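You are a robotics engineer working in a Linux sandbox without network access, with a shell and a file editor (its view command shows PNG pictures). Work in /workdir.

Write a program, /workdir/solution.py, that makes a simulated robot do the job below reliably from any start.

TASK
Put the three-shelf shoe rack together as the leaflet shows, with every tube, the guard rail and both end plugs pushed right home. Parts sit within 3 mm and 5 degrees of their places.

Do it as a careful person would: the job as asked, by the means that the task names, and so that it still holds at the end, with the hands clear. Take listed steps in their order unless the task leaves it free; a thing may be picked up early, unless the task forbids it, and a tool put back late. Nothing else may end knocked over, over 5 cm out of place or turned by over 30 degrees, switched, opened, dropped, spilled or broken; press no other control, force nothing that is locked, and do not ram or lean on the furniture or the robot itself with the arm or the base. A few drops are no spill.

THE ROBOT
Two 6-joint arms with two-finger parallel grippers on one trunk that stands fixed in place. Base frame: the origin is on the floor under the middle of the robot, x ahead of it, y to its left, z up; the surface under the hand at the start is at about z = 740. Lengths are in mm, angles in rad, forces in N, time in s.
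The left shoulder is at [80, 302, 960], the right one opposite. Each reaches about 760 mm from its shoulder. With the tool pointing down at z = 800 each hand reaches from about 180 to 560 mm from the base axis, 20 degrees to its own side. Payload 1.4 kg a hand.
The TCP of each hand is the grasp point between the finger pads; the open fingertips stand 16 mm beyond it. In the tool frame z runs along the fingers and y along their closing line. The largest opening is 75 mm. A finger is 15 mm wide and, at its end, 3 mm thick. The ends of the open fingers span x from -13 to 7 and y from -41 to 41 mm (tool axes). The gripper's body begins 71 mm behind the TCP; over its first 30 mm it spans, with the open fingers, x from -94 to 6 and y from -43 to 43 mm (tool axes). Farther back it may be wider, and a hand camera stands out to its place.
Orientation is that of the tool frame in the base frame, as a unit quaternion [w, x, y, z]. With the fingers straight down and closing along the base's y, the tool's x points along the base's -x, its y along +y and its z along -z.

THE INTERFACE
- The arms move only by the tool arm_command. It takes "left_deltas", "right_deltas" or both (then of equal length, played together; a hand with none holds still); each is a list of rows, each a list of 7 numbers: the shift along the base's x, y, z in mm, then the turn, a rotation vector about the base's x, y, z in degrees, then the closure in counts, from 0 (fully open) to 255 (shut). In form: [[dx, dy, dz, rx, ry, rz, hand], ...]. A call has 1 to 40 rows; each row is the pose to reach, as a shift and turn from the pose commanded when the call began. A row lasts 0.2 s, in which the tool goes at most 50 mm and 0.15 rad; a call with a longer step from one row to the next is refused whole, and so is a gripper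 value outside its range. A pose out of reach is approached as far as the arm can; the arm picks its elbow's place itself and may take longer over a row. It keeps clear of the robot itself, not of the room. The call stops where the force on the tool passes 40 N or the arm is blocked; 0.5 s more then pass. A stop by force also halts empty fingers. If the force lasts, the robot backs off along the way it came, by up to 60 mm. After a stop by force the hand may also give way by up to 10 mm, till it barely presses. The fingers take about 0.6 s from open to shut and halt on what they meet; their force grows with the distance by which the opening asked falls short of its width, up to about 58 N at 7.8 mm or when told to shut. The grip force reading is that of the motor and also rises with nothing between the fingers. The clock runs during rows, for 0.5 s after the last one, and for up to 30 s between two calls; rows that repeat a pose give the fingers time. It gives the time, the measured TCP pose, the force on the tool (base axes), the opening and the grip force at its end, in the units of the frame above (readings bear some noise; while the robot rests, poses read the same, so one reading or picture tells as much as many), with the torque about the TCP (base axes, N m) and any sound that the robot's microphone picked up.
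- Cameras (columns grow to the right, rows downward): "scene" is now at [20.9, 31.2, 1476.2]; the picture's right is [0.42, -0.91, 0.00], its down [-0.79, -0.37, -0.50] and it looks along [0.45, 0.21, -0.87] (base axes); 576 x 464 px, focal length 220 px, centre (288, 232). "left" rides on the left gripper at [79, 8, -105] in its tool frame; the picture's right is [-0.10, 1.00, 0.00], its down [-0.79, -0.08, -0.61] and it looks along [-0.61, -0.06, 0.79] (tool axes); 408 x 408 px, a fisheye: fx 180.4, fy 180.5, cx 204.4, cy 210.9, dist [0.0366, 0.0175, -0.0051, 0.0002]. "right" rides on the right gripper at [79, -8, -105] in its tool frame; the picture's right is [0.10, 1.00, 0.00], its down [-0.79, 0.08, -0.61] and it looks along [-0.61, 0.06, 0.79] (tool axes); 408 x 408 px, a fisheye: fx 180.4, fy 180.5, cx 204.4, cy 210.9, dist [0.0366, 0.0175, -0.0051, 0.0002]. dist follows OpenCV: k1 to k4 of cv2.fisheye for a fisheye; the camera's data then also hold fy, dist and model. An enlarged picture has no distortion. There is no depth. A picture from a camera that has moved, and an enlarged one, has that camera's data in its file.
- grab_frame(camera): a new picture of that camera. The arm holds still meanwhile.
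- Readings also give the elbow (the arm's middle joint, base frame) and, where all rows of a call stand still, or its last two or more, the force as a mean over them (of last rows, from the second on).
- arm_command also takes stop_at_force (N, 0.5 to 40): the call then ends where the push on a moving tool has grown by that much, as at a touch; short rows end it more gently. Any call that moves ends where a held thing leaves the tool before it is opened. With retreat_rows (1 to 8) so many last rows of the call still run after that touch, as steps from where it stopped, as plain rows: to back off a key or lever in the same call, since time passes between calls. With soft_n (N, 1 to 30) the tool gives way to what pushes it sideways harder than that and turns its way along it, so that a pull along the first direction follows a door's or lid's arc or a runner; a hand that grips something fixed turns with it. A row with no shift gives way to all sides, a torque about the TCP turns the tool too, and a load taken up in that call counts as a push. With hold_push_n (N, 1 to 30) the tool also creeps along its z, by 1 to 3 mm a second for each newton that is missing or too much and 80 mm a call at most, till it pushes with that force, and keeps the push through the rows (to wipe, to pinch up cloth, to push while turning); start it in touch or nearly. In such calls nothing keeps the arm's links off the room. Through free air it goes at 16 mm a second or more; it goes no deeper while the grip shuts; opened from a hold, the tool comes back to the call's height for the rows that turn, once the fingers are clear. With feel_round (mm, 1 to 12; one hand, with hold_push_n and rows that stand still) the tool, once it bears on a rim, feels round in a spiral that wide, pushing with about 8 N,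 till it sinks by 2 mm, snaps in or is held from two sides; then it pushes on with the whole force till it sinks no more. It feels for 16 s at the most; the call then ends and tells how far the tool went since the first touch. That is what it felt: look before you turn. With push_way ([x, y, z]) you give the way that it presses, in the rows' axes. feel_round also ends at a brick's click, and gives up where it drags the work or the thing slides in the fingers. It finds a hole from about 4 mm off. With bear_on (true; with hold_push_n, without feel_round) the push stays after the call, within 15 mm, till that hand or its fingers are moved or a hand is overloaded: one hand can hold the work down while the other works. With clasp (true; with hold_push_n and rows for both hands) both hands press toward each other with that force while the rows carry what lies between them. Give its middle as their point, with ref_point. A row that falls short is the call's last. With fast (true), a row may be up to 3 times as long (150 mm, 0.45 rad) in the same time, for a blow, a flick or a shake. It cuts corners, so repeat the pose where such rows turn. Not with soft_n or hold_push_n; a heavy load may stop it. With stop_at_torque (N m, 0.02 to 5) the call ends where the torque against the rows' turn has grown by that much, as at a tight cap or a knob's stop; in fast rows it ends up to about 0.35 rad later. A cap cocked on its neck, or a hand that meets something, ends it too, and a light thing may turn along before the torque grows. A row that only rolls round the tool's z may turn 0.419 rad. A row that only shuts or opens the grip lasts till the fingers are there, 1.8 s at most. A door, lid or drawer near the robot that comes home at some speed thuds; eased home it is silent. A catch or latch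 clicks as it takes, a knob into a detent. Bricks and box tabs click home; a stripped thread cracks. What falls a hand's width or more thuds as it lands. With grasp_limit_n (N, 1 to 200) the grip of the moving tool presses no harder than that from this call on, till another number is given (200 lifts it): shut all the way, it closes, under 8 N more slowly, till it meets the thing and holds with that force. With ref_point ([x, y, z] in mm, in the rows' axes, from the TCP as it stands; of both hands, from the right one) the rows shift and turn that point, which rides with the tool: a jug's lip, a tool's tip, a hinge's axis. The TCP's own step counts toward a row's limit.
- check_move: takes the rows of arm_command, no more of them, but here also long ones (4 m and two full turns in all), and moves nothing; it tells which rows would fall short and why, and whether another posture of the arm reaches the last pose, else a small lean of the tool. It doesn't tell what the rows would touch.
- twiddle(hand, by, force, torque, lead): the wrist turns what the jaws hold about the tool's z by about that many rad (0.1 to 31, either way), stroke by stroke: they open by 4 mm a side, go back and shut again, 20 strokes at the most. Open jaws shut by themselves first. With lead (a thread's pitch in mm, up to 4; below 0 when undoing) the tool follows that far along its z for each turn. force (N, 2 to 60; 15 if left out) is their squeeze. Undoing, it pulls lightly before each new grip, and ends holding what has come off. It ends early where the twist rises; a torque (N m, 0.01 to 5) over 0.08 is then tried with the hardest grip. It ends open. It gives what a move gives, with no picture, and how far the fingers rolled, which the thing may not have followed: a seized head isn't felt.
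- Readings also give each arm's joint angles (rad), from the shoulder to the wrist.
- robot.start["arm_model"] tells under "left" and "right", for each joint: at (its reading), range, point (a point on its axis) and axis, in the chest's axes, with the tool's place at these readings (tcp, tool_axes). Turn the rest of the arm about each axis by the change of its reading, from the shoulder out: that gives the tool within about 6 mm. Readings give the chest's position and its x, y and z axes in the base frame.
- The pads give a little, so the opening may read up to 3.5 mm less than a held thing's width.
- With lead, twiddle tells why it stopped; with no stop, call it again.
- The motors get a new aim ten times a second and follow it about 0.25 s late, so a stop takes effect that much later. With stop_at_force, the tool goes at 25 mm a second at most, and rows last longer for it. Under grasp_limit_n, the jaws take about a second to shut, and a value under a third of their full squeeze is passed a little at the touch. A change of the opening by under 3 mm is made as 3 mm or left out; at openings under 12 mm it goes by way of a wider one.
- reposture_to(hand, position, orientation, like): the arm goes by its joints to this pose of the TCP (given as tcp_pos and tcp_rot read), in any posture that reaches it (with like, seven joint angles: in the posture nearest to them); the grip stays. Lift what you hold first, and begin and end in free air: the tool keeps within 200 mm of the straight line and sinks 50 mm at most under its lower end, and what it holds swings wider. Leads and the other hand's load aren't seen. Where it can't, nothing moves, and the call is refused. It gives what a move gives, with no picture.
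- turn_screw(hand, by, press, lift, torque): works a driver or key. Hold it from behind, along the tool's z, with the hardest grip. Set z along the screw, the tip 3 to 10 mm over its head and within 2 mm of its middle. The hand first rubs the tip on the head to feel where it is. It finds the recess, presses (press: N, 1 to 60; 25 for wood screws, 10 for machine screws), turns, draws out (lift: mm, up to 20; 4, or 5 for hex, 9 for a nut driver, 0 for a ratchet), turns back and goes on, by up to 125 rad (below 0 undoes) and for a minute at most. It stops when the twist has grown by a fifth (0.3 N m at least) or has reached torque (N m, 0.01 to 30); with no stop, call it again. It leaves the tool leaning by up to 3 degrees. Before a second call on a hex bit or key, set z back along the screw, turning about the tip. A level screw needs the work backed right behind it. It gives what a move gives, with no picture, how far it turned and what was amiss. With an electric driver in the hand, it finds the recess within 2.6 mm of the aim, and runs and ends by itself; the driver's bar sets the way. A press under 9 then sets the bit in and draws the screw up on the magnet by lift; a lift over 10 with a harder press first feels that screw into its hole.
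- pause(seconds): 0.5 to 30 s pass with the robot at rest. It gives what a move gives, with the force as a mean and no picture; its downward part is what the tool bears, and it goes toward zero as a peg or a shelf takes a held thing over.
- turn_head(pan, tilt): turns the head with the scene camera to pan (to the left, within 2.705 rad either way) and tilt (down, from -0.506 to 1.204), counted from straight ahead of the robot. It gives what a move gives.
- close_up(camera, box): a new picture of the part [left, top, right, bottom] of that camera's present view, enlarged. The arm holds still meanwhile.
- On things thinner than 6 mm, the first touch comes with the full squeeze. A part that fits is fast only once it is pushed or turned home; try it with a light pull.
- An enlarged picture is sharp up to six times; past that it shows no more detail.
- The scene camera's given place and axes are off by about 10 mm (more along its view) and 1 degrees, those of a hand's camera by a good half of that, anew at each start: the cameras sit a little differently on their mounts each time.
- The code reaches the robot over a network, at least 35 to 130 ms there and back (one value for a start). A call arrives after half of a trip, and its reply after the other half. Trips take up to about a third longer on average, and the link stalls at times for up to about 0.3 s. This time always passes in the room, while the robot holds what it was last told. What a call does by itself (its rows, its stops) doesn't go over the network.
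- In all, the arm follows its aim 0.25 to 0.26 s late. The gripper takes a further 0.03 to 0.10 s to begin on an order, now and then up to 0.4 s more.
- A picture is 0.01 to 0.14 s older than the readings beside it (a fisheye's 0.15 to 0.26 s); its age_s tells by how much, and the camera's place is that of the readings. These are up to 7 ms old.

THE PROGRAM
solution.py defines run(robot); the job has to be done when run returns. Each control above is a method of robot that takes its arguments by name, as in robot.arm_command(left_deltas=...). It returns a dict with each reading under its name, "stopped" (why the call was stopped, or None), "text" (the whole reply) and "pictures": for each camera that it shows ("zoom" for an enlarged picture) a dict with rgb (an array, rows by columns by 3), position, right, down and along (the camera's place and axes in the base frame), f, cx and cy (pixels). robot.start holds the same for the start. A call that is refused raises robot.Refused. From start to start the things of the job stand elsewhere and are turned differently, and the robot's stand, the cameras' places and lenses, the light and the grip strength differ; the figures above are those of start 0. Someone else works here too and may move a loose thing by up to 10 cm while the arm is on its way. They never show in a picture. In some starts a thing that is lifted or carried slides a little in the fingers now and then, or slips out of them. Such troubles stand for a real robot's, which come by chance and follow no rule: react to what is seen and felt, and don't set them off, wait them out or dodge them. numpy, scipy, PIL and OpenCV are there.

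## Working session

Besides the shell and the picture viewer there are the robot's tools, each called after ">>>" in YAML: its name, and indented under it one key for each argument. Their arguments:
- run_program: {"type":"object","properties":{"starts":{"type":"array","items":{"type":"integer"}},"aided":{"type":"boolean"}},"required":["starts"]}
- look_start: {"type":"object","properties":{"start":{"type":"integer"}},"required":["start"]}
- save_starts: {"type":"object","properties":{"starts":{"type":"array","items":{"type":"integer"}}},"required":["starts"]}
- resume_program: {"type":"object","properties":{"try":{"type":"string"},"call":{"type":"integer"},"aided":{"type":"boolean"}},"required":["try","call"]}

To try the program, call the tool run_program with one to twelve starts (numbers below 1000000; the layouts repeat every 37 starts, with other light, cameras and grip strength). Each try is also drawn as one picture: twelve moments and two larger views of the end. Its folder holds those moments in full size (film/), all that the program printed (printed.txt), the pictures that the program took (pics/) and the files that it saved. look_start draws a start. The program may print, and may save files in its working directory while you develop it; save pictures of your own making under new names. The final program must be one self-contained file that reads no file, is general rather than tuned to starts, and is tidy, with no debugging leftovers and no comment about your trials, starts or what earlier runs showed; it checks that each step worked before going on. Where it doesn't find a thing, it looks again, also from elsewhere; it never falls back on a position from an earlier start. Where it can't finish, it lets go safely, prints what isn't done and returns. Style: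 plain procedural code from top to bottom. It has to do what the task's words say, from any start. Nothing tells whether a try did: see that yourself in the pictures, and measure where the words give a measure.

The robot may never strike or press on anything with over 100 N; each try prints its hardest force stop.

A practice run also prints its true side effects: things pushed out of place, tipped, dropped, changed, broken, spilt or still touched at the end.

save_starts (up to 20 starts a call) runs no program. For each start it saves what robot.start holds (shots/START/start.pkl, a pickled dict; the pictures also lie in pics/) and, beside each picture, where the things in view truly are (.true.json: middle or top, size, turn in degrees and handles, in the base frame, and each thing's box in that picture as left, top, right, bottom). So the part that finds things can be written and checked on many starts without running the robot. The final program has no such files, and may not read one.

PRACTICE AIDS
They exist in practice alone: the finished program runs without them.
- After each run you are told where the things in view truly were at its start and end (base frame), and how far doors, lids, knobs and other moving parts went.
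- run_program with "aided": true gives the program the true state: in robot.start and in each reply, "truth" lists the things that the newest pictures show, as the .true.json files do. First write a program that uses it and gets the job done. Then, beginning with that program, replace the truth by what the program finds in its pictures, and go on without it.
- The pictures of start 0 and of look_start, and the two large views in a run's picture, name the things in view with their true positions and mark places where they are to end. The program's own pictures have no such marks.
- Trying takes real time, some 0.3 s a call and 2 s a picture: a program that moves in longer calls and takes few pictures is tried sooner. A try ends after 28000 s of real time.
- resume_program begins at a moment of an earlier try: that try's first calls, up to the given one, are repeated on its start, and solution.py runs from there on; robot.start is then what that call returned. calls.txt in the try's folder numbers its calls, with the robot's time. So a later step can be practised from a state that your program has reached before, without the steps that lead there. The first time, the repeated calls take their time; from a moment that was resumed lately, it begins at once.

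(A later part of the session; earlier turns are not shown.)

```bash
cd /workdir && ls && grep "FALSIFY\|MISHAP\|STOP" runs/062_start*/trace.txt | cut -c1-250; cat tmp/x5.py
```

```text
build.py
cal1.py
cal2.py
cal3.py
cal4.py
cal5.py
cal6.py
e1.py
e10.py
e11.py
e12.py
e13.py
e14.py
e15.py
e16.py
e17.py
e18.py
e19.py
e2.py
e20.py
e21.py
e22.py
e23.py
e24.py
e25.py
e3.py
e4.py
e5.py
e6.py
e7.py
e8.py
e9.py
kin.py
lib0.py
mont.py
o2.py
off.py
pics
runs
shots
solution.py
src
src_058
src_061
src_061_before_wrap
src_bak_040
src_bak_041
src_bak_044
src_bak_049
start0
tmp
tr.sh
vis.py
runs/062_start259/trace.txt:[65 96s] FALSIFY before bring_base_near
runs/062_start259/trace.txt:[105 168s] FALSIFY before take_tube
runs/062_start259/trace.txt:[108 175s] MISHAP a part is no longer where it was
runs/062_start259/trace.txt:[184 291s] FALSIFY after take_tube
runs/062_start259/trace.txt:[189 303s] MISHAP the rack has been moved
runs/062_start259/trace.txt:[225 339s] FALSIFY before place_panel
runs/062_start259/trace.txt:[243 377s] MISHAP the rack has been moved
runs/062_start259/trace.txt:[308 467s] FALSIFY before take_shelf
runs/062_start259/trace.txt:[320 486s] FALSIFY after take_shelf
runs/062_start259/trace.txt:[324 491s] MISHAP the rack has been moved
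runs/062_start259/trace.txt:[453 706s] FALSIFY before place_panels
runs/062_start259/trace.txt:[456 706s] MISHAP a panel is no longer where it was
runs/062_start259/trace.txt:[532 837s] FALSIFY before take_shelf
runs/062_start259/trace.txt:[556 910s] FALSIFY after take_shelf
runs/062_start259/trace.txt:[561 923s] MISHAP the rack has been moved
runs/062_start259/trace.txt:[583 958s] FALSIFY before take_rail
runs/062_start259/trace.txt:[596 980s] MISHAP the fingers do not get hold of a part
runs/062_start259/trace.txt:[664 1103s] FALSIFY after take_plug
runs/062_start259/trace.txt:[669 1117s] MISHAP the rack has been moved
runs/062_start266/trace.txt:[66 101s] FALSIFY before bring_base_near
runs/062_start266/trace.txt:[105 175s] FALSIFY before take_tube
runs/062_start266/trace.txt:[108 182s] MISHAP a part is no longer where it was
runs/062_start266/trace.txt:[185 306s] FALSIFY after take_tube
runs/062_start266/trace.txt:[190 318s] MISHAP the rack has been moved
runs/062_start266/trace.txt:[225 356s] FALSIFY before place_panel
runs/062_start266/trace.txt:[243 395s] MISHAP the rack has been moved
runs/062_start266/trace.txt:[261 395s] MISHAP the left hand cannot reach [ 513.   66. 1060.]
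runs/062_start266/trace.txt:[277 395s] FALSIFY before place_panels
runs/062_start266/trace.txt:[279 395s] MISHAP the left hand cannot reach [ 513.   65. 1060.]
runs/062_start266/trace.txt:[297 395s] MISHAP the left hand cannot reach [ 513.   65. 1060.]
runs/062_start266/trace.txt:[315 395s] MISHAP the left hand cannot reach [ 513.   66. 1060.]
runs/062_start266/trace.txt:[333 395s] MISHAP the left hand cannot reach [ 513.   66. 1060.]
runs/062_start266/trace.txt:[333 395s] STOP the left hand cannot reach [ 513.   66. 1060.]
runs/062_start267/trace.txt:[65 99s] FALSIFY before bring_base_near
runs/062_start267/trace.txt:[105 174s] FALSIFY before take_tube
runs/062_start267/trace.txt:[108 180s] MISHAP a part is no longer where it was
runs/062_start267/trace.txt:[180 294s] FALSIFY after take_tube
runs/062_start267/trace.txt:[185 305s] MISHAP the rack has been moved
runs/062_start267/trace.txt:[218 338s] FALSIFY before place_panel
runs/062_start267/trace.txt:[239 379s] MISHAP the rack has been moved
runs/062_start267/trace.txt:[305 478s] FALSIFY before take_shelf
runs/062_start267/trace.txt:[317 497s] FALSIFY after take_shelf
runs/062_start267/trace.txt:[321 503s] MISHAP the rack has been moved
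runs/062_start267/trace.txt:[434 695s] MISHAP a tube does not stand in its socket
runs/062_start267/trace.txt:[454 695s] MISHAP a tube does not stand in its socket
runs/062_start267/trace.txt:[474 695s] MISHAP a tube does not stand in its socket
runs/062_start267/trace.txt:[494 695s] MISHAP a tube does not stand in its socket
runs/062_start267/trace.txt:[514 695s] MISHAP a tube does not stand in its socket
runs/062_start267/trace.txt:[534 695s] MISHAP a tube does not stand in its socket
runs/062_start267/trace.txt:[534 695s] STOP a tube does not stand in its socket

def main(robot):
    g = globals(); seen = {}
    def moved(T, x, y, a): return shift(x, y) @ about(T[:3, 3], np.radians(a) * UP)
    def rack(x, y, a=0):
        M = moved(S['rack'][0], x, y, a); S['rack'] = [M @ T for T in S['rack']]
    def board(x, y):
        M = shift(x, y); S['tubes'] = [M @ T for T in S['tubes']]; S['panels'] = [M @ T for T in S['panels']]; move_board(M)
    def loose(x, y, a): S['loose'][0] = moved(S['loose'][0], x, y, a) @ S['loose'][0]
    def hook(name, n, f, after=False):
        old = g[name]; key = (name, n, after); seen[key] = 0
        def new(*a):
            seen[key] += 1
            if seen[key] == n and not after: note('FALSIFY before', name); f(); map_things()
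            r = old(*a)
            if seen[key] == n and after: note('FALSIFY after', name); f(); map_things()
            return r
        g[name] = new
    hook('bring_base_near', 1, lambda: rack(40, -50, 10))
    hook('take_tube', 2, lambda: board(10, 30))
    hook('take_tube', 5, lambda: rack(-20, 25), True)
    hook('place_panel', 1, lambda: rack(-25, 30))
    hook('take_shelf', 1, lambda: loose(50, 60, 12))
    hook('take_shelf', 1, lambda: rack(20, -30), True)
    hook('place_panels', 3, lambda: board(10, -40))
    hook('take_shelf', 2, lambda: loose(60, -40, -8))
    hook('take_shelf', 2, lambda: rack(20, 30), True)
    hook('take_rail', 1, lambda: S.update(rail=shift(30, 40) @ S['rail']))
    hook('take_plug', 1, lambda: rack(-15, 20), True)
    job(robot)
```

```bash
cd /workdir && wc -l src/*.py && cat src/steps.py
```

```text
   245 src/core.py
    85 src/dev.py
     7 src/head.py
   370 src/move.py
   343 src/parts.py
   282 src/see.py
   136 src/shelves.py
  1507 src/steps.py
  2975 total


# ---------------------------------------------------------------- what stands where

PITCH, SOCKET_DEPTH = 167.0, 18.0
TABLE_Z, WALL_Y = 740.0, -460.0
RAIL_FROM_PANEL = shift(-125, 38, RAIL_HEIGHT + 2 - PANEL_HEIGHT)
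BOARD_SLIDE, HOLDER_GRIP = 35.0, 21.0


def map_room():
    S['boxes'] = {}
    block('table', (100, -900, 600), (1400, 1400, TABLE_Z))
    block('pole', (-60, -45, 0), (30, 45, 1600))
    block('room', (-400, -900, 0), (1400, WALL_Y, 1600))


def map_things():
    """Rebuild the boxes that the arms keep clear of."""
    map_room()
    x0, x1, y0 = S['work']
    block('beyond', (x1, -900, 0), (1400, 1400, 1500))
    block('right of the work', (x0, -900, 0), (1400, y0, 865))
    x0, x1, y0, y1 = S['board']
    block('board', (x0 + 42, y0, 0), (x1, y1 - 6, BOARD_Z + 27))
    for kind in ('loose', 'rack'):
        for k, T in enumerate(S[kind]):
            box((kind, k), T @ shift(z=-19), (HALF_LENGTH + 8, HALF_WIDTH + 8, 19))
    for k, T in enumerate(S['tubes']):
        box(('tube', k), T @ shift(z=-TUBE_LENGTH / 2), (5, 5, TUBE_LENGTH / 2))
    for k, T in enumerate(S['panels']):
        box(('panel', k), T @ shift(z=-PANEL_HEIGHT / 2), (HALF_WIDTH + 8, 8, PANEL_HEIGHT / 2))
    for T in (S['rail'], S['guard']):
        if T is not None:
            box('rail', T @ shift(z=-35), (HALF_LENGTH + 15, 5, 40))
    for level, k in S['posts']:
        box(('post', level, k), post_top(level, k) @ shift(z=-TUBE_LENGTH / 2), (5, 5, TUBE_LENGTH / 2))
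    for level, end in S['walls']:
        middle = S['rack'][level] @ shift(end * HALF_LENGTH, 0, PANEL_HEIGHT / 2)
        box(('wall', level, end), middle, (8, HALF_WIDTH + 8, PANEL_HEIGHT / 2))


def named(kind):
    return [name for name in S['boxes'] if name[0] == kind]


def socket(level, k):
    return put(S['rack'][level], SOCKETS[k])


def ends_from_right(level):
    return sorted((-1, 1), key=lambda end: end * S['rack'][level][1, 0])


def end_sockets(level, end):
    """The near and the far socket at one end of a shelf."""
    return sorted((k for k in range(4) if SOCKETS[k, 0] * end > 0), key=lambda k: socket(level, k)[0])


def post_top(level, k):
    return shift(*socket(level, k) + (TUBE_LENGTH - SOCKET_DEPTH) * UP)


def radial(hand, heading, radius, z, pitch, yaw=0.0, roll=0.0):
    """Tool pose given round the arm's foot."""
    a = np.radians(heading)
    p = np.r_[S[hand]['point'][0][:2] + radius * np.array([np.cos(a), np.sin(a)]), z]
    return tool(p, heading + yaw, pitch, roll)


def park(hand):
    """Take a hand out of the scene camera's way. What it holds stays as upright as it is."""
    heading, arm = 80 if hand == 'left' else 0, S[hand]
    target = radial(hand, 100, 450, 1030, 45) if hand == 'left' else radial(hand, heading, 185, 1120, 35)
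    if arm['held']:
        R = turn([0, 0, np.radians(heading) - np.arctan2(*where(hand)[1::-1, 2])]) @ where(hand)[:3, :3]
        options = [(0, rigid(R, radial(hand, heading, radius, z, 0)[:3, 3]))
                   for radius in (270, 360, 450) for z in (1060, 1140)]
        target = easiest(options, lambda G, least: ease(hand, [G], arm['gap'], arm['held'], least=least), -99)[0]
    if np.abs(reach(hand, target) - arm['q']).max() > 0.05:
        travel(hand, target)


def board_pictures(camera):
    """Enlarged pictures of the board, stretch by stretch. The left hand's camera is brought over each stretch."""
    x0, x1, y0, y1 = S['board']
    pictures = []
    for y in np.linspace(y0 + 60, y1 - 60, 4 if camera == 'scene' else 7):
        if camera == 'scene':
            park('left')
        else:
            fingers('left', FULL_OPEN, 1)
            travel('left', radial('left', bearing('left', [(x0 + x1) / 2, y]), max(x0 - 20, 220), 1010, 85))
        stretch = [[x, y + dy, z] for x in (x0, x1) for dy in (-75, 75) for z in (760, 916)]
        pictures.append(close_view(camera, stretch, 0))
    return [picture for picture in pictures if picture]


def in_hand(part):
    return sum(bool(S[hand]['held']) and S[hand]['held']['own'][2] is part[2] for hand in ('left', 'right'))


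def search_board(find, count):
    """Look for so many parts of a kind on the board; if too few show, look with the left hand's camera too."""
    pictures = board_pictures('scene') if count else []
    found = find(pictures, count)
    if len(found) < count and not S['left']['held']:
        found = find(pictures + board_pictures('left'), count)
    return found


def look_at_board():
    """Find the tubes and the panels that are still to be used."""
    S['tubes'] = search_board(find_tubes, 8 - len(S['posts']) - in_hand(TUBE_LOAD))
    S['panels'] = search_board(find_panels, 4 - len(S['walls']) - in_hand(PANEL_LOAD))


def follow_board(tubes, panels):
    """Move what is known of the board as far as its parts have moved since they stood at these poses."""
    if panels and (len(tubes), len(panels)) == (len(S['tubes']), len(S['panels'])):
        before, now = [flat(*np.mean([T[:3, 3] for T in a + b], 0), np.mean([yaw_of(T) for T in b]))
                       for a, b in ((tubes, panels), (S['tubes'], S['panels']))]
        move_board(now @ inv(before))


def move_board(move):
    middle = np.array([S['board'][:2].mean(), S['board'][2:].mean(), 0])
    S['board'] = S['board'] + (put(move, middle) - middle)[[0, 0, 1, 1]]
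    S.update(rail=move @ S['rail'], holders=put(move, S['holders']))
    map_things()


def misses_at(T):
    """How often a grip has failed at this place."""
    return sum(np.linalg.norm(T[:3, 3] - p) < 12 for p in S['missed'])


def find_shelves():
    """Turn the head till all three shelves are found, and mark out the table by them."""
    for pan, tilt in ((0.42, 0.9), (0.47, 0.95), (0.36, 0.86), (0.52, 0.88), (0.3, 0.97)):
        call('turn_head', pan=pan, tilt=tilt)
        S['scene'] = camera_pose(whole_view('scene'))
        shelves = survey_shelves()
        if shelves:
            break
    else:
        raise Failed('not all three shelves are to be seen')
    right, middle, left = (put(T, SOCKETS) for T in shelves)
    S.update(rack=[shelves[1]], loose=[shelves[2], shelves[0]], spare=shelves[2])
    S.update(posts=[], walls=[], caps=[], guard=None, missed=[])
    S['work'] = right[:, 0].min() - 60, np.r_[right, middle, left][:, 0].max() + 90, right[:, 1].min() - 45
    front = middle[:, 0].min()
    S['board'] = np.array([front - 250, front - 25, right[:, 1].max() + 80, left[:, 1].min() - 20])


def find_board():
    """Find the parts that stand on the board between the shelves, and the board's extent by them."""
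    look_at_board()
    if len(S['tubes']) < 8 or len(S['panels']) < 4:
        raise Failed('not all tubes and panels are to be seen')
    points = np.vstack([T[:3, 3] for T in S['tubes']] + [put(T, [NEAR_SLEEVE, FAR_SLEEVE]) for T in S['panels']])
    low, high = points.min(0), points.max(0)
    S['rail'] = min(S['panels'], key=lambda T: T[0, 3]) @ RAIL_FROM_PANEL
    S['holders'] = [put(T, (HOLDER_GRIP - TUBE_LENGTH) * UP) for T in S['tubes']]
    S['board'] = np.array([S['rail'][0, 3] - 15, high[0] + 10, low[1] - 25, high[1] + 15])
    S['slide'] = BOARD_SLIDE * (S['rail'][0, 3] < PLATE_EDGE + 45)
    map_things()


def learn_arms():
    """Show each hand's camera the shelves from several postures."""
    middle, left, right = [T @ PRINT_FACE for T in S['rack'] + S['loose']]
    ahead = 0.4 * (middle[0, 3] - 595)
    views = dict(
        left=[(50, 380, 1030, 70, 0, 0, [left, middle]), (35, 520, 1020, 45, 25, -25, [left, middle]),
              (20, 400, 1050, 70, -40, 25, [middle, left]), (0, 520, 1010, 35, 0, 0, [middle, left]),
              (-10, 330, 1030, 60, 35, 30, [middle, left]), (-25, 520, 1000, 50, -30, -30, [right, middle]),
              (-45, 380, 1020, 72, 25, 0, [right, middle]), (-10, 400, 1060, 45, 0, -45, [middle, right])],
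        right=[(25, 380, 1030, 70, 0, 0, [right, middle]), (35, 520, 1030, 45, 25, -25, [middle, right]),
               (45, 400, 1040, 70, -40, 25, [right, middle]), (15, 450, 1010, 45, 40, 30, [right, middle]),
               (30, 300, 1000, 50, 0, -35, [right, middle])])
    for hand in ('right', 'left'):
        located = 0
        for heading, radius, z, pitch, yaw, roll, faces in views[hand]:
            travel(hand, radial(hand, heading, radius + ahead, z, pitch, yaw, roll))
            located += locate_hand(hand, faces, rough=located < 4)
        park(hand)
        if located < 3:
            raise Failed(f"the {hand} hand's camera does not find the shelves")
    for hand in ('left', 'right'):  # DEV
        x, sd = S[hand]['x'], np.sqrt(np.diag(S[hand]['cov']))  # DEV
        note(hand, 'off', np.degrees(x[OFFSET]), 'mount', x[MOUNT][:3], np.degrees(x[MOUNT][3:]), 'foot', x[FOOT][:3], np.degrees(x[FOOT][3:]))  # DEV


def get_ready():
    """Find all parts, and learn where the hands truly are."""
    map_room()
    block('not yet seen', (PLATE_EDGE, -900, 0), (1400, 1400, 920))
    for hand in ('right', 'left'):
        park(hand)
    find_shelves()
    learn_arms()
    find_board()


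# ---------------------------------------------------------------- gripping

def grip(hand, T, G, start, opening, width, check):
    """Go from the tool pose `start` straight to G, on the part at T, and shut the fingers on that width."""
    S['missed'].append(T[:3, 3])
    fingers(hand, opening, 2)
    travel(hand, start)
    if not check():
        raise Failed('a part is no longer where it was')
    settle(hand, start, within=(1.2, 3))
    line(hand, G, 10, touch=True)
    if np.linalg.norm(where(hand)[:3, 3] - G[:3, 3]) < 7:
        settle(hand, G, within=(1.0, 1.2), tries=2)
        if width[0] < fingers(hand, 0) < width[1]:
            return S['missed'].pop()
    note('grip failed', S[hand]['gap'], where(hand)[:3, 3] - G[:3, 3])  # DEV
    fingers(hand, opening)
    line(hand, start, 15)
    raise Failed('the fingers do not get hold of a part')


def let_go(hand, opening):
    S[hand]['held'] = None
    fingers(hand, opening)


def put_down(hand):
    """Leave what the hand holds at a place where it rests safely."""
    def rate(T, least):
        return ease(hand, [tool_for(hand, T), tool_for(hand, shift(z=45) @ T)], 26, least=least)

    T, _ = easiest([(0, T) for T in S[hand]['held']['rests']], rate, -99)
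    travel(hand, tool_for(hand, shift(z=45) @ T), 22)
    settle(hand, tool_for(hand, shift(z=32) @ T))
    line(hand, tool_for(hand, T), 4, touch=True)
    let_go(hand, 28)
    back_off(hand)


FINGER_CORNER = np.array([7.0, 0, 16])


def corner_at(point, heading, pitch):
    """Tool pose with the fingers' lowest corner at a point."""
    return tool(point, heading, pitch) @ shift(*-FINGER_CORNER)


def press_on(points, force):
    """Push down with the left hand's shut fingers on the first of some points of the rack that they reach well."""
    skip = [*named('rack'), *named('post'), *named('wall'), 'rail']
    options = [(n / 8 + abs(pitch - 50) / 300 + abs(yaw) / 300, corner_at(point, bearing('left', point) + yaw, pitch))
               for n, point in enumerate(points) for pitch in range(10, 81, 10) for yaw in range(-48, 49, 16)]
    G, _ = easiest(options, lambda G, least: ease('left', [G, shift(z=20) @ G], 0, skip=skip, least=least), -0.3)
    if G is None:
        raise Failed('a place to press on is out of reach')
    note('press on', G[:3, 3], force, _)  # DEV
    fingers('left', 0)
    travel('left', shift(z=20) @ G)
    line('left', shift(z=-3) @ G, 4, touch=True)
    press('left', -force * UP, FINGER_CORNER)
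    rise('left', 30, 10)


def meeting_place(giving, taking, approach, part, opening, least):
    """Pose of a part at which the right hand can offer it and the left one take it, and its worth."""
    held = load(inv(giving), *part)

    def rate(T, least):
        worth = ease('right', [T @ giving, T @ giving @ shift(z=-40)], opening, held, ['other arm'], least, NOTHING)
        if worth > least:
            other = balls('right', joints_for('right', T @ giving, 2)[0], opening, None)
            worth = min(worth, ease('left', [T @ taking, T @ approach], opening, least=least, other=other))
        return worth

    heading = np.arctan2(taking[1, 2], taking[0, 2])
    options = [(abs(yaw + 10) / 300 + abs(y) / 1500 + abs(z - 1000) / 1500 + abs(x - 320) / 1500,
                flat(x, y, z, np.radians(yaw) - heading) @ shift(*-taking[:3, 3]))
               for x in range(240, 441, 20) for y in range(-60, 101, 20) for z in (920, 940, 980, 1020, 1060)
               for yaw in (-55, -40, -25, -10, -3, 5, 20)]
    return easiest(options, rate, least)


def plan_hand_over(givings, takings, part, opening):
    """The best of some grips of the right hand and of the left one (each with its approach), and where they meet."""
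    best, least = None, -0.2
    for giving, (taking, approach) in itertools.product(givings, takings):
        meeting, least = meeting_place(giving, taking, approach, part, opening, least)
        if meeting is not None:
            best = giving, (meeting, taking, approach)
    if best is None:
        raise Failed('the hands find no place to meet')
    note('meeting', best[0][:3, 3], best[1][1][:3, 3], (best[1][0] @ best[1][1])[:3, 3], np.degrees(yaw_of(best[1][0])), least)  # DEV
    return best


def hand_over(meeting, taking, approach, opening, width, see, rest):
    """Pass what the right hand holds to the left one, which comes from `approach` and grips at `taking` on it."""
    travel('right', tool_for('right', meeting), 22)
    fingers('left', opening, 2)
    for _ in range(3):
        see('right')
        T = held_at('right')
        travel('left', T @ approach)
        settle('left', T @ approach, within=(1.2, 2))
        line('left', T @ taking, 8, touch=True)
        settle('left', T @ taking, within=(1.0, 1.2), tries=2)
        note('taking', DEV['e'])  # DEV
        if width[0] < fingers('left', 0) < width[1]:
            rests = [flat(*S['spare'][:2, 3], TABLE_Z, yaw) @ rest for yaw in np.radians(range(0, 360, 15))]
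            take_up('left', T, S['right']['held']['own'], rests)
            let_go('right', opening)
            back_off('right', 40, 12)
            return park('right')
        fingers('left', opening)
        line('left', T @ approach, 12)
        park('left')
    raise Failed('the left hand does not get hold of the part')


# ---------------------------------------------------------------- the base shelf

SHELF_BALLS = np.insert(grid(-201, 201, -103, 103, 33.5, -19).reshape(-1, 3), 3, 19, axis=1)
SHELF_LOAD = 1.6, np.array([0, 0, -15.0]), SHELF_BALLS
BAR_WIDTH = (10.0, 16.0)


def bar_grip(end, side, along, pitch):
    """Tool pose on an end bar, in the shelf's frame."""
    return tool([end * HALF_LENGTH, side * along, -7], 90 * side, pitch)


def find_shelf_near(old):
    """Pose of a level shelf that was last seen at `old`."""
< truncated lines 348-1145 >
...t('left'), RAIL_TIPS) - mouths).ravel())  # DEV
                if least_leg_depth(mouths) > 13:
                    break
            return
        line('left', tool_for('left', shift(z=6) @ above), 5)
    raise Failed('the rail does not go into its sockets')


def see_standing_rail(*doubt):
    """Bring the pose of the rail on the board up to date. Says how far it has moved."""
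    old = S['rail']
    belief = dict(T=old, cov=spread(*doubt))
    seen = see_rail(belief, True, ['rail'])
    told('rail stands', belief, old)  # DEV
    if not any(seen):
        raise Failed('the rail is not to be seen')
    S['rail'] = belief['T']
    map_things()
    return np.linalg.norm(S['rail'][:3, 3] - old[:3, 3])


def slide_board():
    """Draw the board a little away from the robot's trunk by one of its empty tube holders."""
    by, middle = S['slide'], np.mean(S['board'][2:])
    options = [(abs(p[1] - middle) / 300 + abs(pitch - 75) / 300, tool(p, heading, pitch))
               for p in S['holders'] for heading in range(-90, 91, 15) for pitch in range(55, 91, 10)]

    def rate(G, least):
        return ease('left', [G, shift(z=40) @ G, shift(by, 0, 40) @ G], 36, skip=['board'], least=least)

    G, _ = easiest(options, rate, -0.5)
    if G is None:
        raise Failed('the rail stands too near to the robot')
    note('slide board', G[:3, 3], G[:3, 2], _)  # DEV
    grip('left', G, G, shift(z=40) @ G, 36, HOLDER_WIDTH, lambda: True)
    moved = haul('left', np.array([1.0, 0, 0]), by)
    note('  slid', moved, S['left']['gap'])  # DEV
    S['slide'] -= moved
    move_board(shift(moved))
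    fingers('left', 36)
    state('  opened')  # DEV
    rise('left', 40, 12)
    park('left')


def plan_rail_lift():
    """Grip of the right hand on the bar of the standing rail, or None."""
    T = S['rail']
    picks = [(along / 600 + abs(pitch - 60) / 300, tool([-along, 0, 0], 0, pitch))
             for along in range(110, 171, 15) for pitch in range(40, 91, 10)]

    def rate(G, least):
        return ease('right', [T @ G, shift(z=100) @ T @ G], 26, skip=['rail'], least=least)

    return easiest(picks, rate, 0.2 if S['slide'] > 8 else -1)[0]


def draw_rail_out():
    """Stand the gripped rail upright and lift it out of its holders, bearing toward the far leg lest that jam."""
    T, S['rail'] = S['rail'], None
    take_up('right', T, RAIL_LOAD)
    upright = upright_at(T, put(T, RAIL_TIPS.mean(0)), RAIL_TIPS.mean(0))
    line('right', tool_for('right', shift(z=2) @ upright), 4)
    for _ in range(3):
        line('right', tool_for('right', upright @ shift(2, 0, 38)), 4)
        held = S['right']['held']
        see_held_rail('right')
        if put(held_at('right'), RAIL_TIPS[1])[2] > BOARD_Z + 27:
            S['right']['held'] = held
            return rise('right', 70, 20)
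        note('MISHAP the far leg is not out')  # DEV
    line('right', tool_for('right', upright), 4, touch=True)
    let_go('right', 26)
    S['rail'] = T
    rise('right', 40, 12)
    raise Failed('the rail does not come out of its holders')


def take_rail(hover, seat):
    """Lift the rail with the right hand and pass it to the left one, which takes the middle of its bar."""
    if S['rail'] is None:
        raise Failed('the rail is not to be found')
    if S['slide'] > 8 and plan_rail_lift() is None:
        slide_board()
    see_standing_rail([12, 7, 1], [3, 0.1, 3])
    T, giving = S['rail'], plan_rail_lift()
    if giving is None:
        raise Failed('the rail is out of reach')
    grips = [(abs(pitch - 10) / 300 + beyond / 100, tool(np.zeros(3), -90, pitch, 90) @ shift(z=-beyond))
             for pitch in (0, 5, 10, 15) for beyond in (0, 5)]
    taking, _ = easiest(grips, lambda G, least: ease('left', [hover @ G, seat @ G], 26, least=least), -99)
    note('rail grips', twist(taking), _, giving[:3, 3], np.degrees(np.arcsin(-giving[2, 2])))  # DEV
    giving, plan = plan_hand_over([giving], [(taking, taking @ shift(z=-45))], RAIL_LOAD, 26)
    grip('right', T, T @ giving, shift(z=40) @ T @ giving, 26, TUBE_WIDTH,
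         lambda: see_standing_rail([12, 3, 1], [1.5, 0.1, 1]) < 5)
    draw_rail_out()
    hand_over(*plan, 26, TUBE_WIDTH, see_held_rail, rigid(turn([np.pi / 2, 0, 0]), 16 * UP))


def guard_heights():
    """How far the bar of the rail on the rack is above its seat, at either end."""
    seat, heights = rail_seat(far_sockets()), []
    for top in RAIL_TIPS * [1, 1, 0]:
        belief = dict(T=seat, cov=spread([0.1, 0.5, 6], [1, 1, 0.1]))
        picture = close_view('scene', put(seat, [top, 0.45 * top]), 30)
        if not see_sides(belief, picture, 0.45 * top, 0.85 * top, TUBE_RADIUS, list(S['boxes']), 0.5):
            S['guard'] = None
            raise Failed('the rail does not stand on the rack')
        told('guard', belief, seat, 0.65 * top)  # DEV
        heights.append(put(belief['T'], 0.65 * top)[2] - seat[2, 3])
    return np.array(heights)


def place_rail():
    see_rack()
    if S['guard'] is None:
        seat = rail_seat(far_sockets())
        hover = shift(z=SOCKET_DEPTH + 16) @ seat
        if not S['left']['held']:
            take_rail(hover, seat)
            check_rack()
        travel('left', tool_for('left', hover), 25)
        insert_rail()
        line('left', shift(z=0.5) @ where('left'), 5, touch=True)
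        let_go('left', 26)
        S['guard'] = seat
        map_things()
        back_off('left')
    for force in (9, 12, 15, 15):
        park('left')
        see_rack()
        heights = guard_heights()
        if heights.max() < 2:
            return
        note('MISHAP rail is not down', heights)  # DEV
        high = RAIL_TIPS[heights.argmax(), 0]
        press_on(put(S['guard'], [[share * high, 0, heights.max() + TUBE_RADIUS] for share in (0.7, 0.5, 0.3)]), force)
    raise Failed('the rail does not go right down')


# ---------------------------------------------------------------- the plugs

PLUG_LOAD = 0.05, np.zeros(3), np.array([[0, 0, -8, 8.0], [0, 0, -20, 5]])
PLUG_TIP = np.array([0, 0, -PLUG_LENGTH])
PLUG_STEM = PLUG_LENGTH - PLUG_HEAD
PLUG_WIDTH = (12.5, 15.6)


def plug_seating(mouth, pitch, least=-9.0):
    """Best tool pose that seats a plug, held at this pitch, in the socket at `mouth`, and its worth."""
    out, view = bearing('left', mouth), np.degrees(np.arctan2(*(mouth - S['scene'][:3, 3])[1::-1]))
    places = [(abs(yaw) / 300 + max(0, 30 - abs(out + yaw - view)) / 100, corner_at(mouth + 2 * UP, out + yaw, pitch))
              for yaw in range(-48, 49, 12)]

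    def rate(G, least):
        return ease('left', [G, shift(z=PLUG_STEM + 14) @ G], 28, skip=named('rack'), least=least)

    return easiest(places, rate, least)


def plan_plug(T, mouth):
    """Tool pose that grips the plug at T by its head, so that it can be seated at `mouth`."""
    plans = {}

    def rate_pick(G, least):
        return ease('left', [G, shift(z=30) @ G], 28, skip=['board'], least=least)

    def rate(pitch, least):
        picks = [(abs(yaw) / 400, corner_at(T[:3, 3] - (PLUG_HEAD - 2) * UP, bearing('left', T[:3, 3]) + yaw, pitch))
                 for yaw in range(-75, 76, 15)]
        plans[pitch], picking = easiest(picks, rate_pick, least)
        place, placing = plug_seating(mouth, pitch, least)
        return -9 if plans[pitch] is None or place is None else min(picking, placing)

    pitch, _ = easiest([(abs(pitch - 48) / 300, pitch) for pitch in range(33, 76, 3)], rate, -0.3)
    if pitch is None:
        raise Failed('no plug can be brought to a socket')
    note('plan plug', pitch, _)  # DEV
    return plans[pitch]


def see_standing_plug(T):
    belief = dict(T=T, cov=spread([2.5, 2.5, 0.01], 0.01))
    seen = see_plug(belief, close_view('scene', [T[:3, 3]], 25), list(S['boxes']))
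    told('plug', belief, T)  # DEV
    return belief['T'] if seen else T


def plug_is_there(T):
    """Check a standing plug with the hand's camera, and let the arm learn from it."""
    picture = close_view('left', put(T, [[0, 0, 0], PLUG_TIP]), 16)
    belief = dict(T=T, cov=spread(2.7, 0.01))
    there = see_plug(belief, picture, ['board'])
    if there:
        learn_point('left', picture, put(T, -PLUG_HEAD * UP), put(belief['T'], -PLUG_HEAD * UP))
    told('there', belief, T)  # DEV
    return there


def see_plug_over(mouth):
    """Measure the held plug against a socket, with the hand's camera and the scene camera."""
    top = held_at('left')[:3, 3]
    near, far = close_view('left', [mouth - 3 * UP, top], 14), close_view('scene', [mouth, top], 16)
    sight_mouth('left', near, mouth, SOCKET_MOUTH)
    belief = held_belief('left', [1.5, 1, 2], [0.5, 3, 0.5])
    T = belief['T']  # DEV
    see_plug_tip(belief, near)
    see_end(belief, near, -PLUG_HEAD * UP, -UP, PLUG_RADIUS, named('rack'))
    add_arm_doubt(belief, 'left')
    see_plug_tip(belief, far)
    told('held plug', belief, T, PLUG_TIP)  # DEV
    seen_held('left', belief['T'])
    held_truth('plug', [0, 0, -12.5])  # DEV


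def insert_plug(mouth):
    for offset in ((0, 0), (0, 0), (2, 0), (-2, 0), (0, 2), (0, -2)):
        see_plug_over(mouth)
        tip = put(S['left']['held']['pose'], PLUG_TIP)
        at_mouth = shift(*mouth + [*offset, 0] - put(where('left'), tip)) @ where('left')
        line('left', shift(z=7) @ at_mouth, 5)
        settle('left', shift(z=5) @ at_mouth, tip)
        line('left', shift(z=-PLUG_STEM - 4) @ at_mouth, 3, touch=True)
        way = put(where('left'), tip) - mouth
        note('insert', DEV['e'], way)  # DEV
        if way[2] < -4 and np.hypot(*way[:2]) < 5.5:
            return
        line('left', shift(z=14 - way[2]) @ where('left'), 6)
        line('left', shift(z=14) @ at_mouth, 6)
    raise Failed('a plug does not go into its socket')


def take_plug(mouth):
    if not S['plugs']:
        raise Failed('a plug is not to be found')
    n = int(np.argmin([misses_at(T) for T in S['plugs']]))
    T = see_standing_plug(S['plugs'][n])
    G = plan_plug(T, mouth)
    grip('left', T, G, shift(z=30) @ G, 28, PLUG_WIDTH, lambda: plug_is_there(T))
    del S['plugs'][n]
    take_up('left', T, PLUG_LOAD)
    line('left', shift(z=30) @ where('left'), 8)


def plug_height(mouth):
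    """How far the plug in a socket is above its seat, or None if none shows there."""
    T = shift(*mouth + PLUG_HEAD * UP)
    picture = close_view('scene', [mouth, T[:3, 3]], 22)
    belief = dict(T=T, cov=spread([0.7, 0.7, 4], 0.01))
    seen = see_plug(belief, picture, list(S['boxes']))
    spots = mouth + np.multiply.outer([[3, 5, 7, 9], [-14, -18, -22, -26]], UP)
    head, sleeve = sample(picture, put(picture['from'], spots))[0].max(2)
    note('  dark', head, sleeve)  # DEV
    told('cap', belief, T)  # DEV
    return belief['T'][2, 3] - T[2, 3] if seen and np.median(head) < 0.6 * np.median(sleeve) else None


def place_plug(end):
    k = end_sockets(2, end)[0]
    if not S['left']['held']:
        take_plug(socket(2, k))
    place, _ = plug_seating(socket(2, k), np.degrees(np.arcsin(-S['left']['held']['pose'][2, 2])), -99)
    travel('left', shift(z=PLUG_STEM + 14) @ place)
    check_rack()
    insert_plug(socket(2, k))
    line('left', shift(z=0.5) @ where('left'), 5, touch=True)
    let_go('left', 28)
    line('left', shift(z=25) @ place, 8)
    height = 0
    for force in (10, 15, 22):
        press_on([socket(2, k) + (PLUG_HEAD + height) * UP], force)
        park('left')
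        see_rack()
        height = plug_height(socket(2, k))
        if height is None:
            break
        if height < 2:
            return S['caps'].append(end)
    raise Failed('a plug does not sit in its socket')


def place_plugs():
    S['plugs'] = search_board(find_plugs, 2 - len(S['caps']) - in_hand(PLUG_LOAD))
    for end in ends_from_right(2):
        if end not in S['caps']:
            place_plug(end)


# ---------------------------------------------------------------- the whole job

def clear_hands():
    """Take both hands out of the way, opening an empty one that is close to something."""
    for hand in ('right', 'left'):
        arm = S[hand]
        if hand == 'right' and arm['held']:
            put_down(hand)
        if not arm['held'] and clearance(hand, arm['q'], arm['gap']) < 25 or not arm['held'] and arm['closure'] == 255:
            fingers(hand, 30)
            back_off(hand, 50)
        park(hand)


def find_loose_shelves():
    """Look for the shelves that are neither in the rack nor in a hand."""
    count = 3 - len(S['rack']) - in_hand(SHELF_LOAD)
    if count:
        guesses = [T for T in search_print(whole_view('scene'), RIM_Z) if off_rack(T[:3, 3])]
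        found = [see_shelf_on(T, RIM_Z, rough=True) for T in guesses[:count]]
        S['loose'] = sorted((levelled(T) for T in found if T is not None), key=lambda T: -T[1, 3])


def take_stock():
    """After a mishap, look anew where everything is."""
    clear_hands()
    see_rack()
    level = len(S['rack']) - 1
    find_loose_shelves()
    if level < 2:
        count_posts(level)
        tubes, panels = S['tubes'], S['panels']
        look_at_board()
        follow_board(tubes, panels)
    elif S['guard'] is None and not in_hand(RAIL_LOAD):
        for T in search_board(find_rails, 1):
            S['rail'] = T
    map_things()


def carry_out(step, *arguments):
    """Work at a step of the leaflet, taking stock after every mishap."""
    for attempt in range(6):
        try:
            if attempt:
                take_stock()
            return step(*arguments)
        except Exception as mishap:
            note('MISHAP', mishap if isinstance(mishap, Failed) else traceback.format_exc())  # DEV
            last = mishap
    raise last


def run(robot):
    S.update(robot=robot, lenses=robot.start['pictures'], boxes={}, chance=np.random.default_rng(0))
    for hand in ('left', 'right'):
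        start_arm(hand)
    steps = [('the base shelf', bring_base_near),
             ('the lower tubes', place_tubes, 0),
             ('the lower panels', place_panels, 0),
             ('the middle shelf', place_shelf, 1),
             ('the upper tubes', place_tubes, 1),
             ('the upper panels', place_panels, 1),
             ('the top shelf', place_shelf, 2),
             ('the guard rail', place_rail),
             ('the end plugs', place_plugs)]
    try:
        get_ready()
        check('ready')  # DEV
        while steps:
            carry_out(*steps[0][1:])
            check(steps[0][0].split(' ', 1)[1].replace(' ', '_'))  # DEV
            del steps[0]
        print('The rack is put together.')
    except Exception as mishap:
        note('STOP', mishap if isinstance(mishap, Failed) else traceback.format_exc())  # DEV
        print(f"Stopped, as {mishap}. Not done: {', '.join(step[0] for step in steps)}.")
    for hand in ('left', 'right'):
        try:
            if S[hand]['held']:
                put_down(hand)
            park(hand)
        except Exception as mishap:
            print(f'The {hand} hand stays where it is, as {mishap}.')
```

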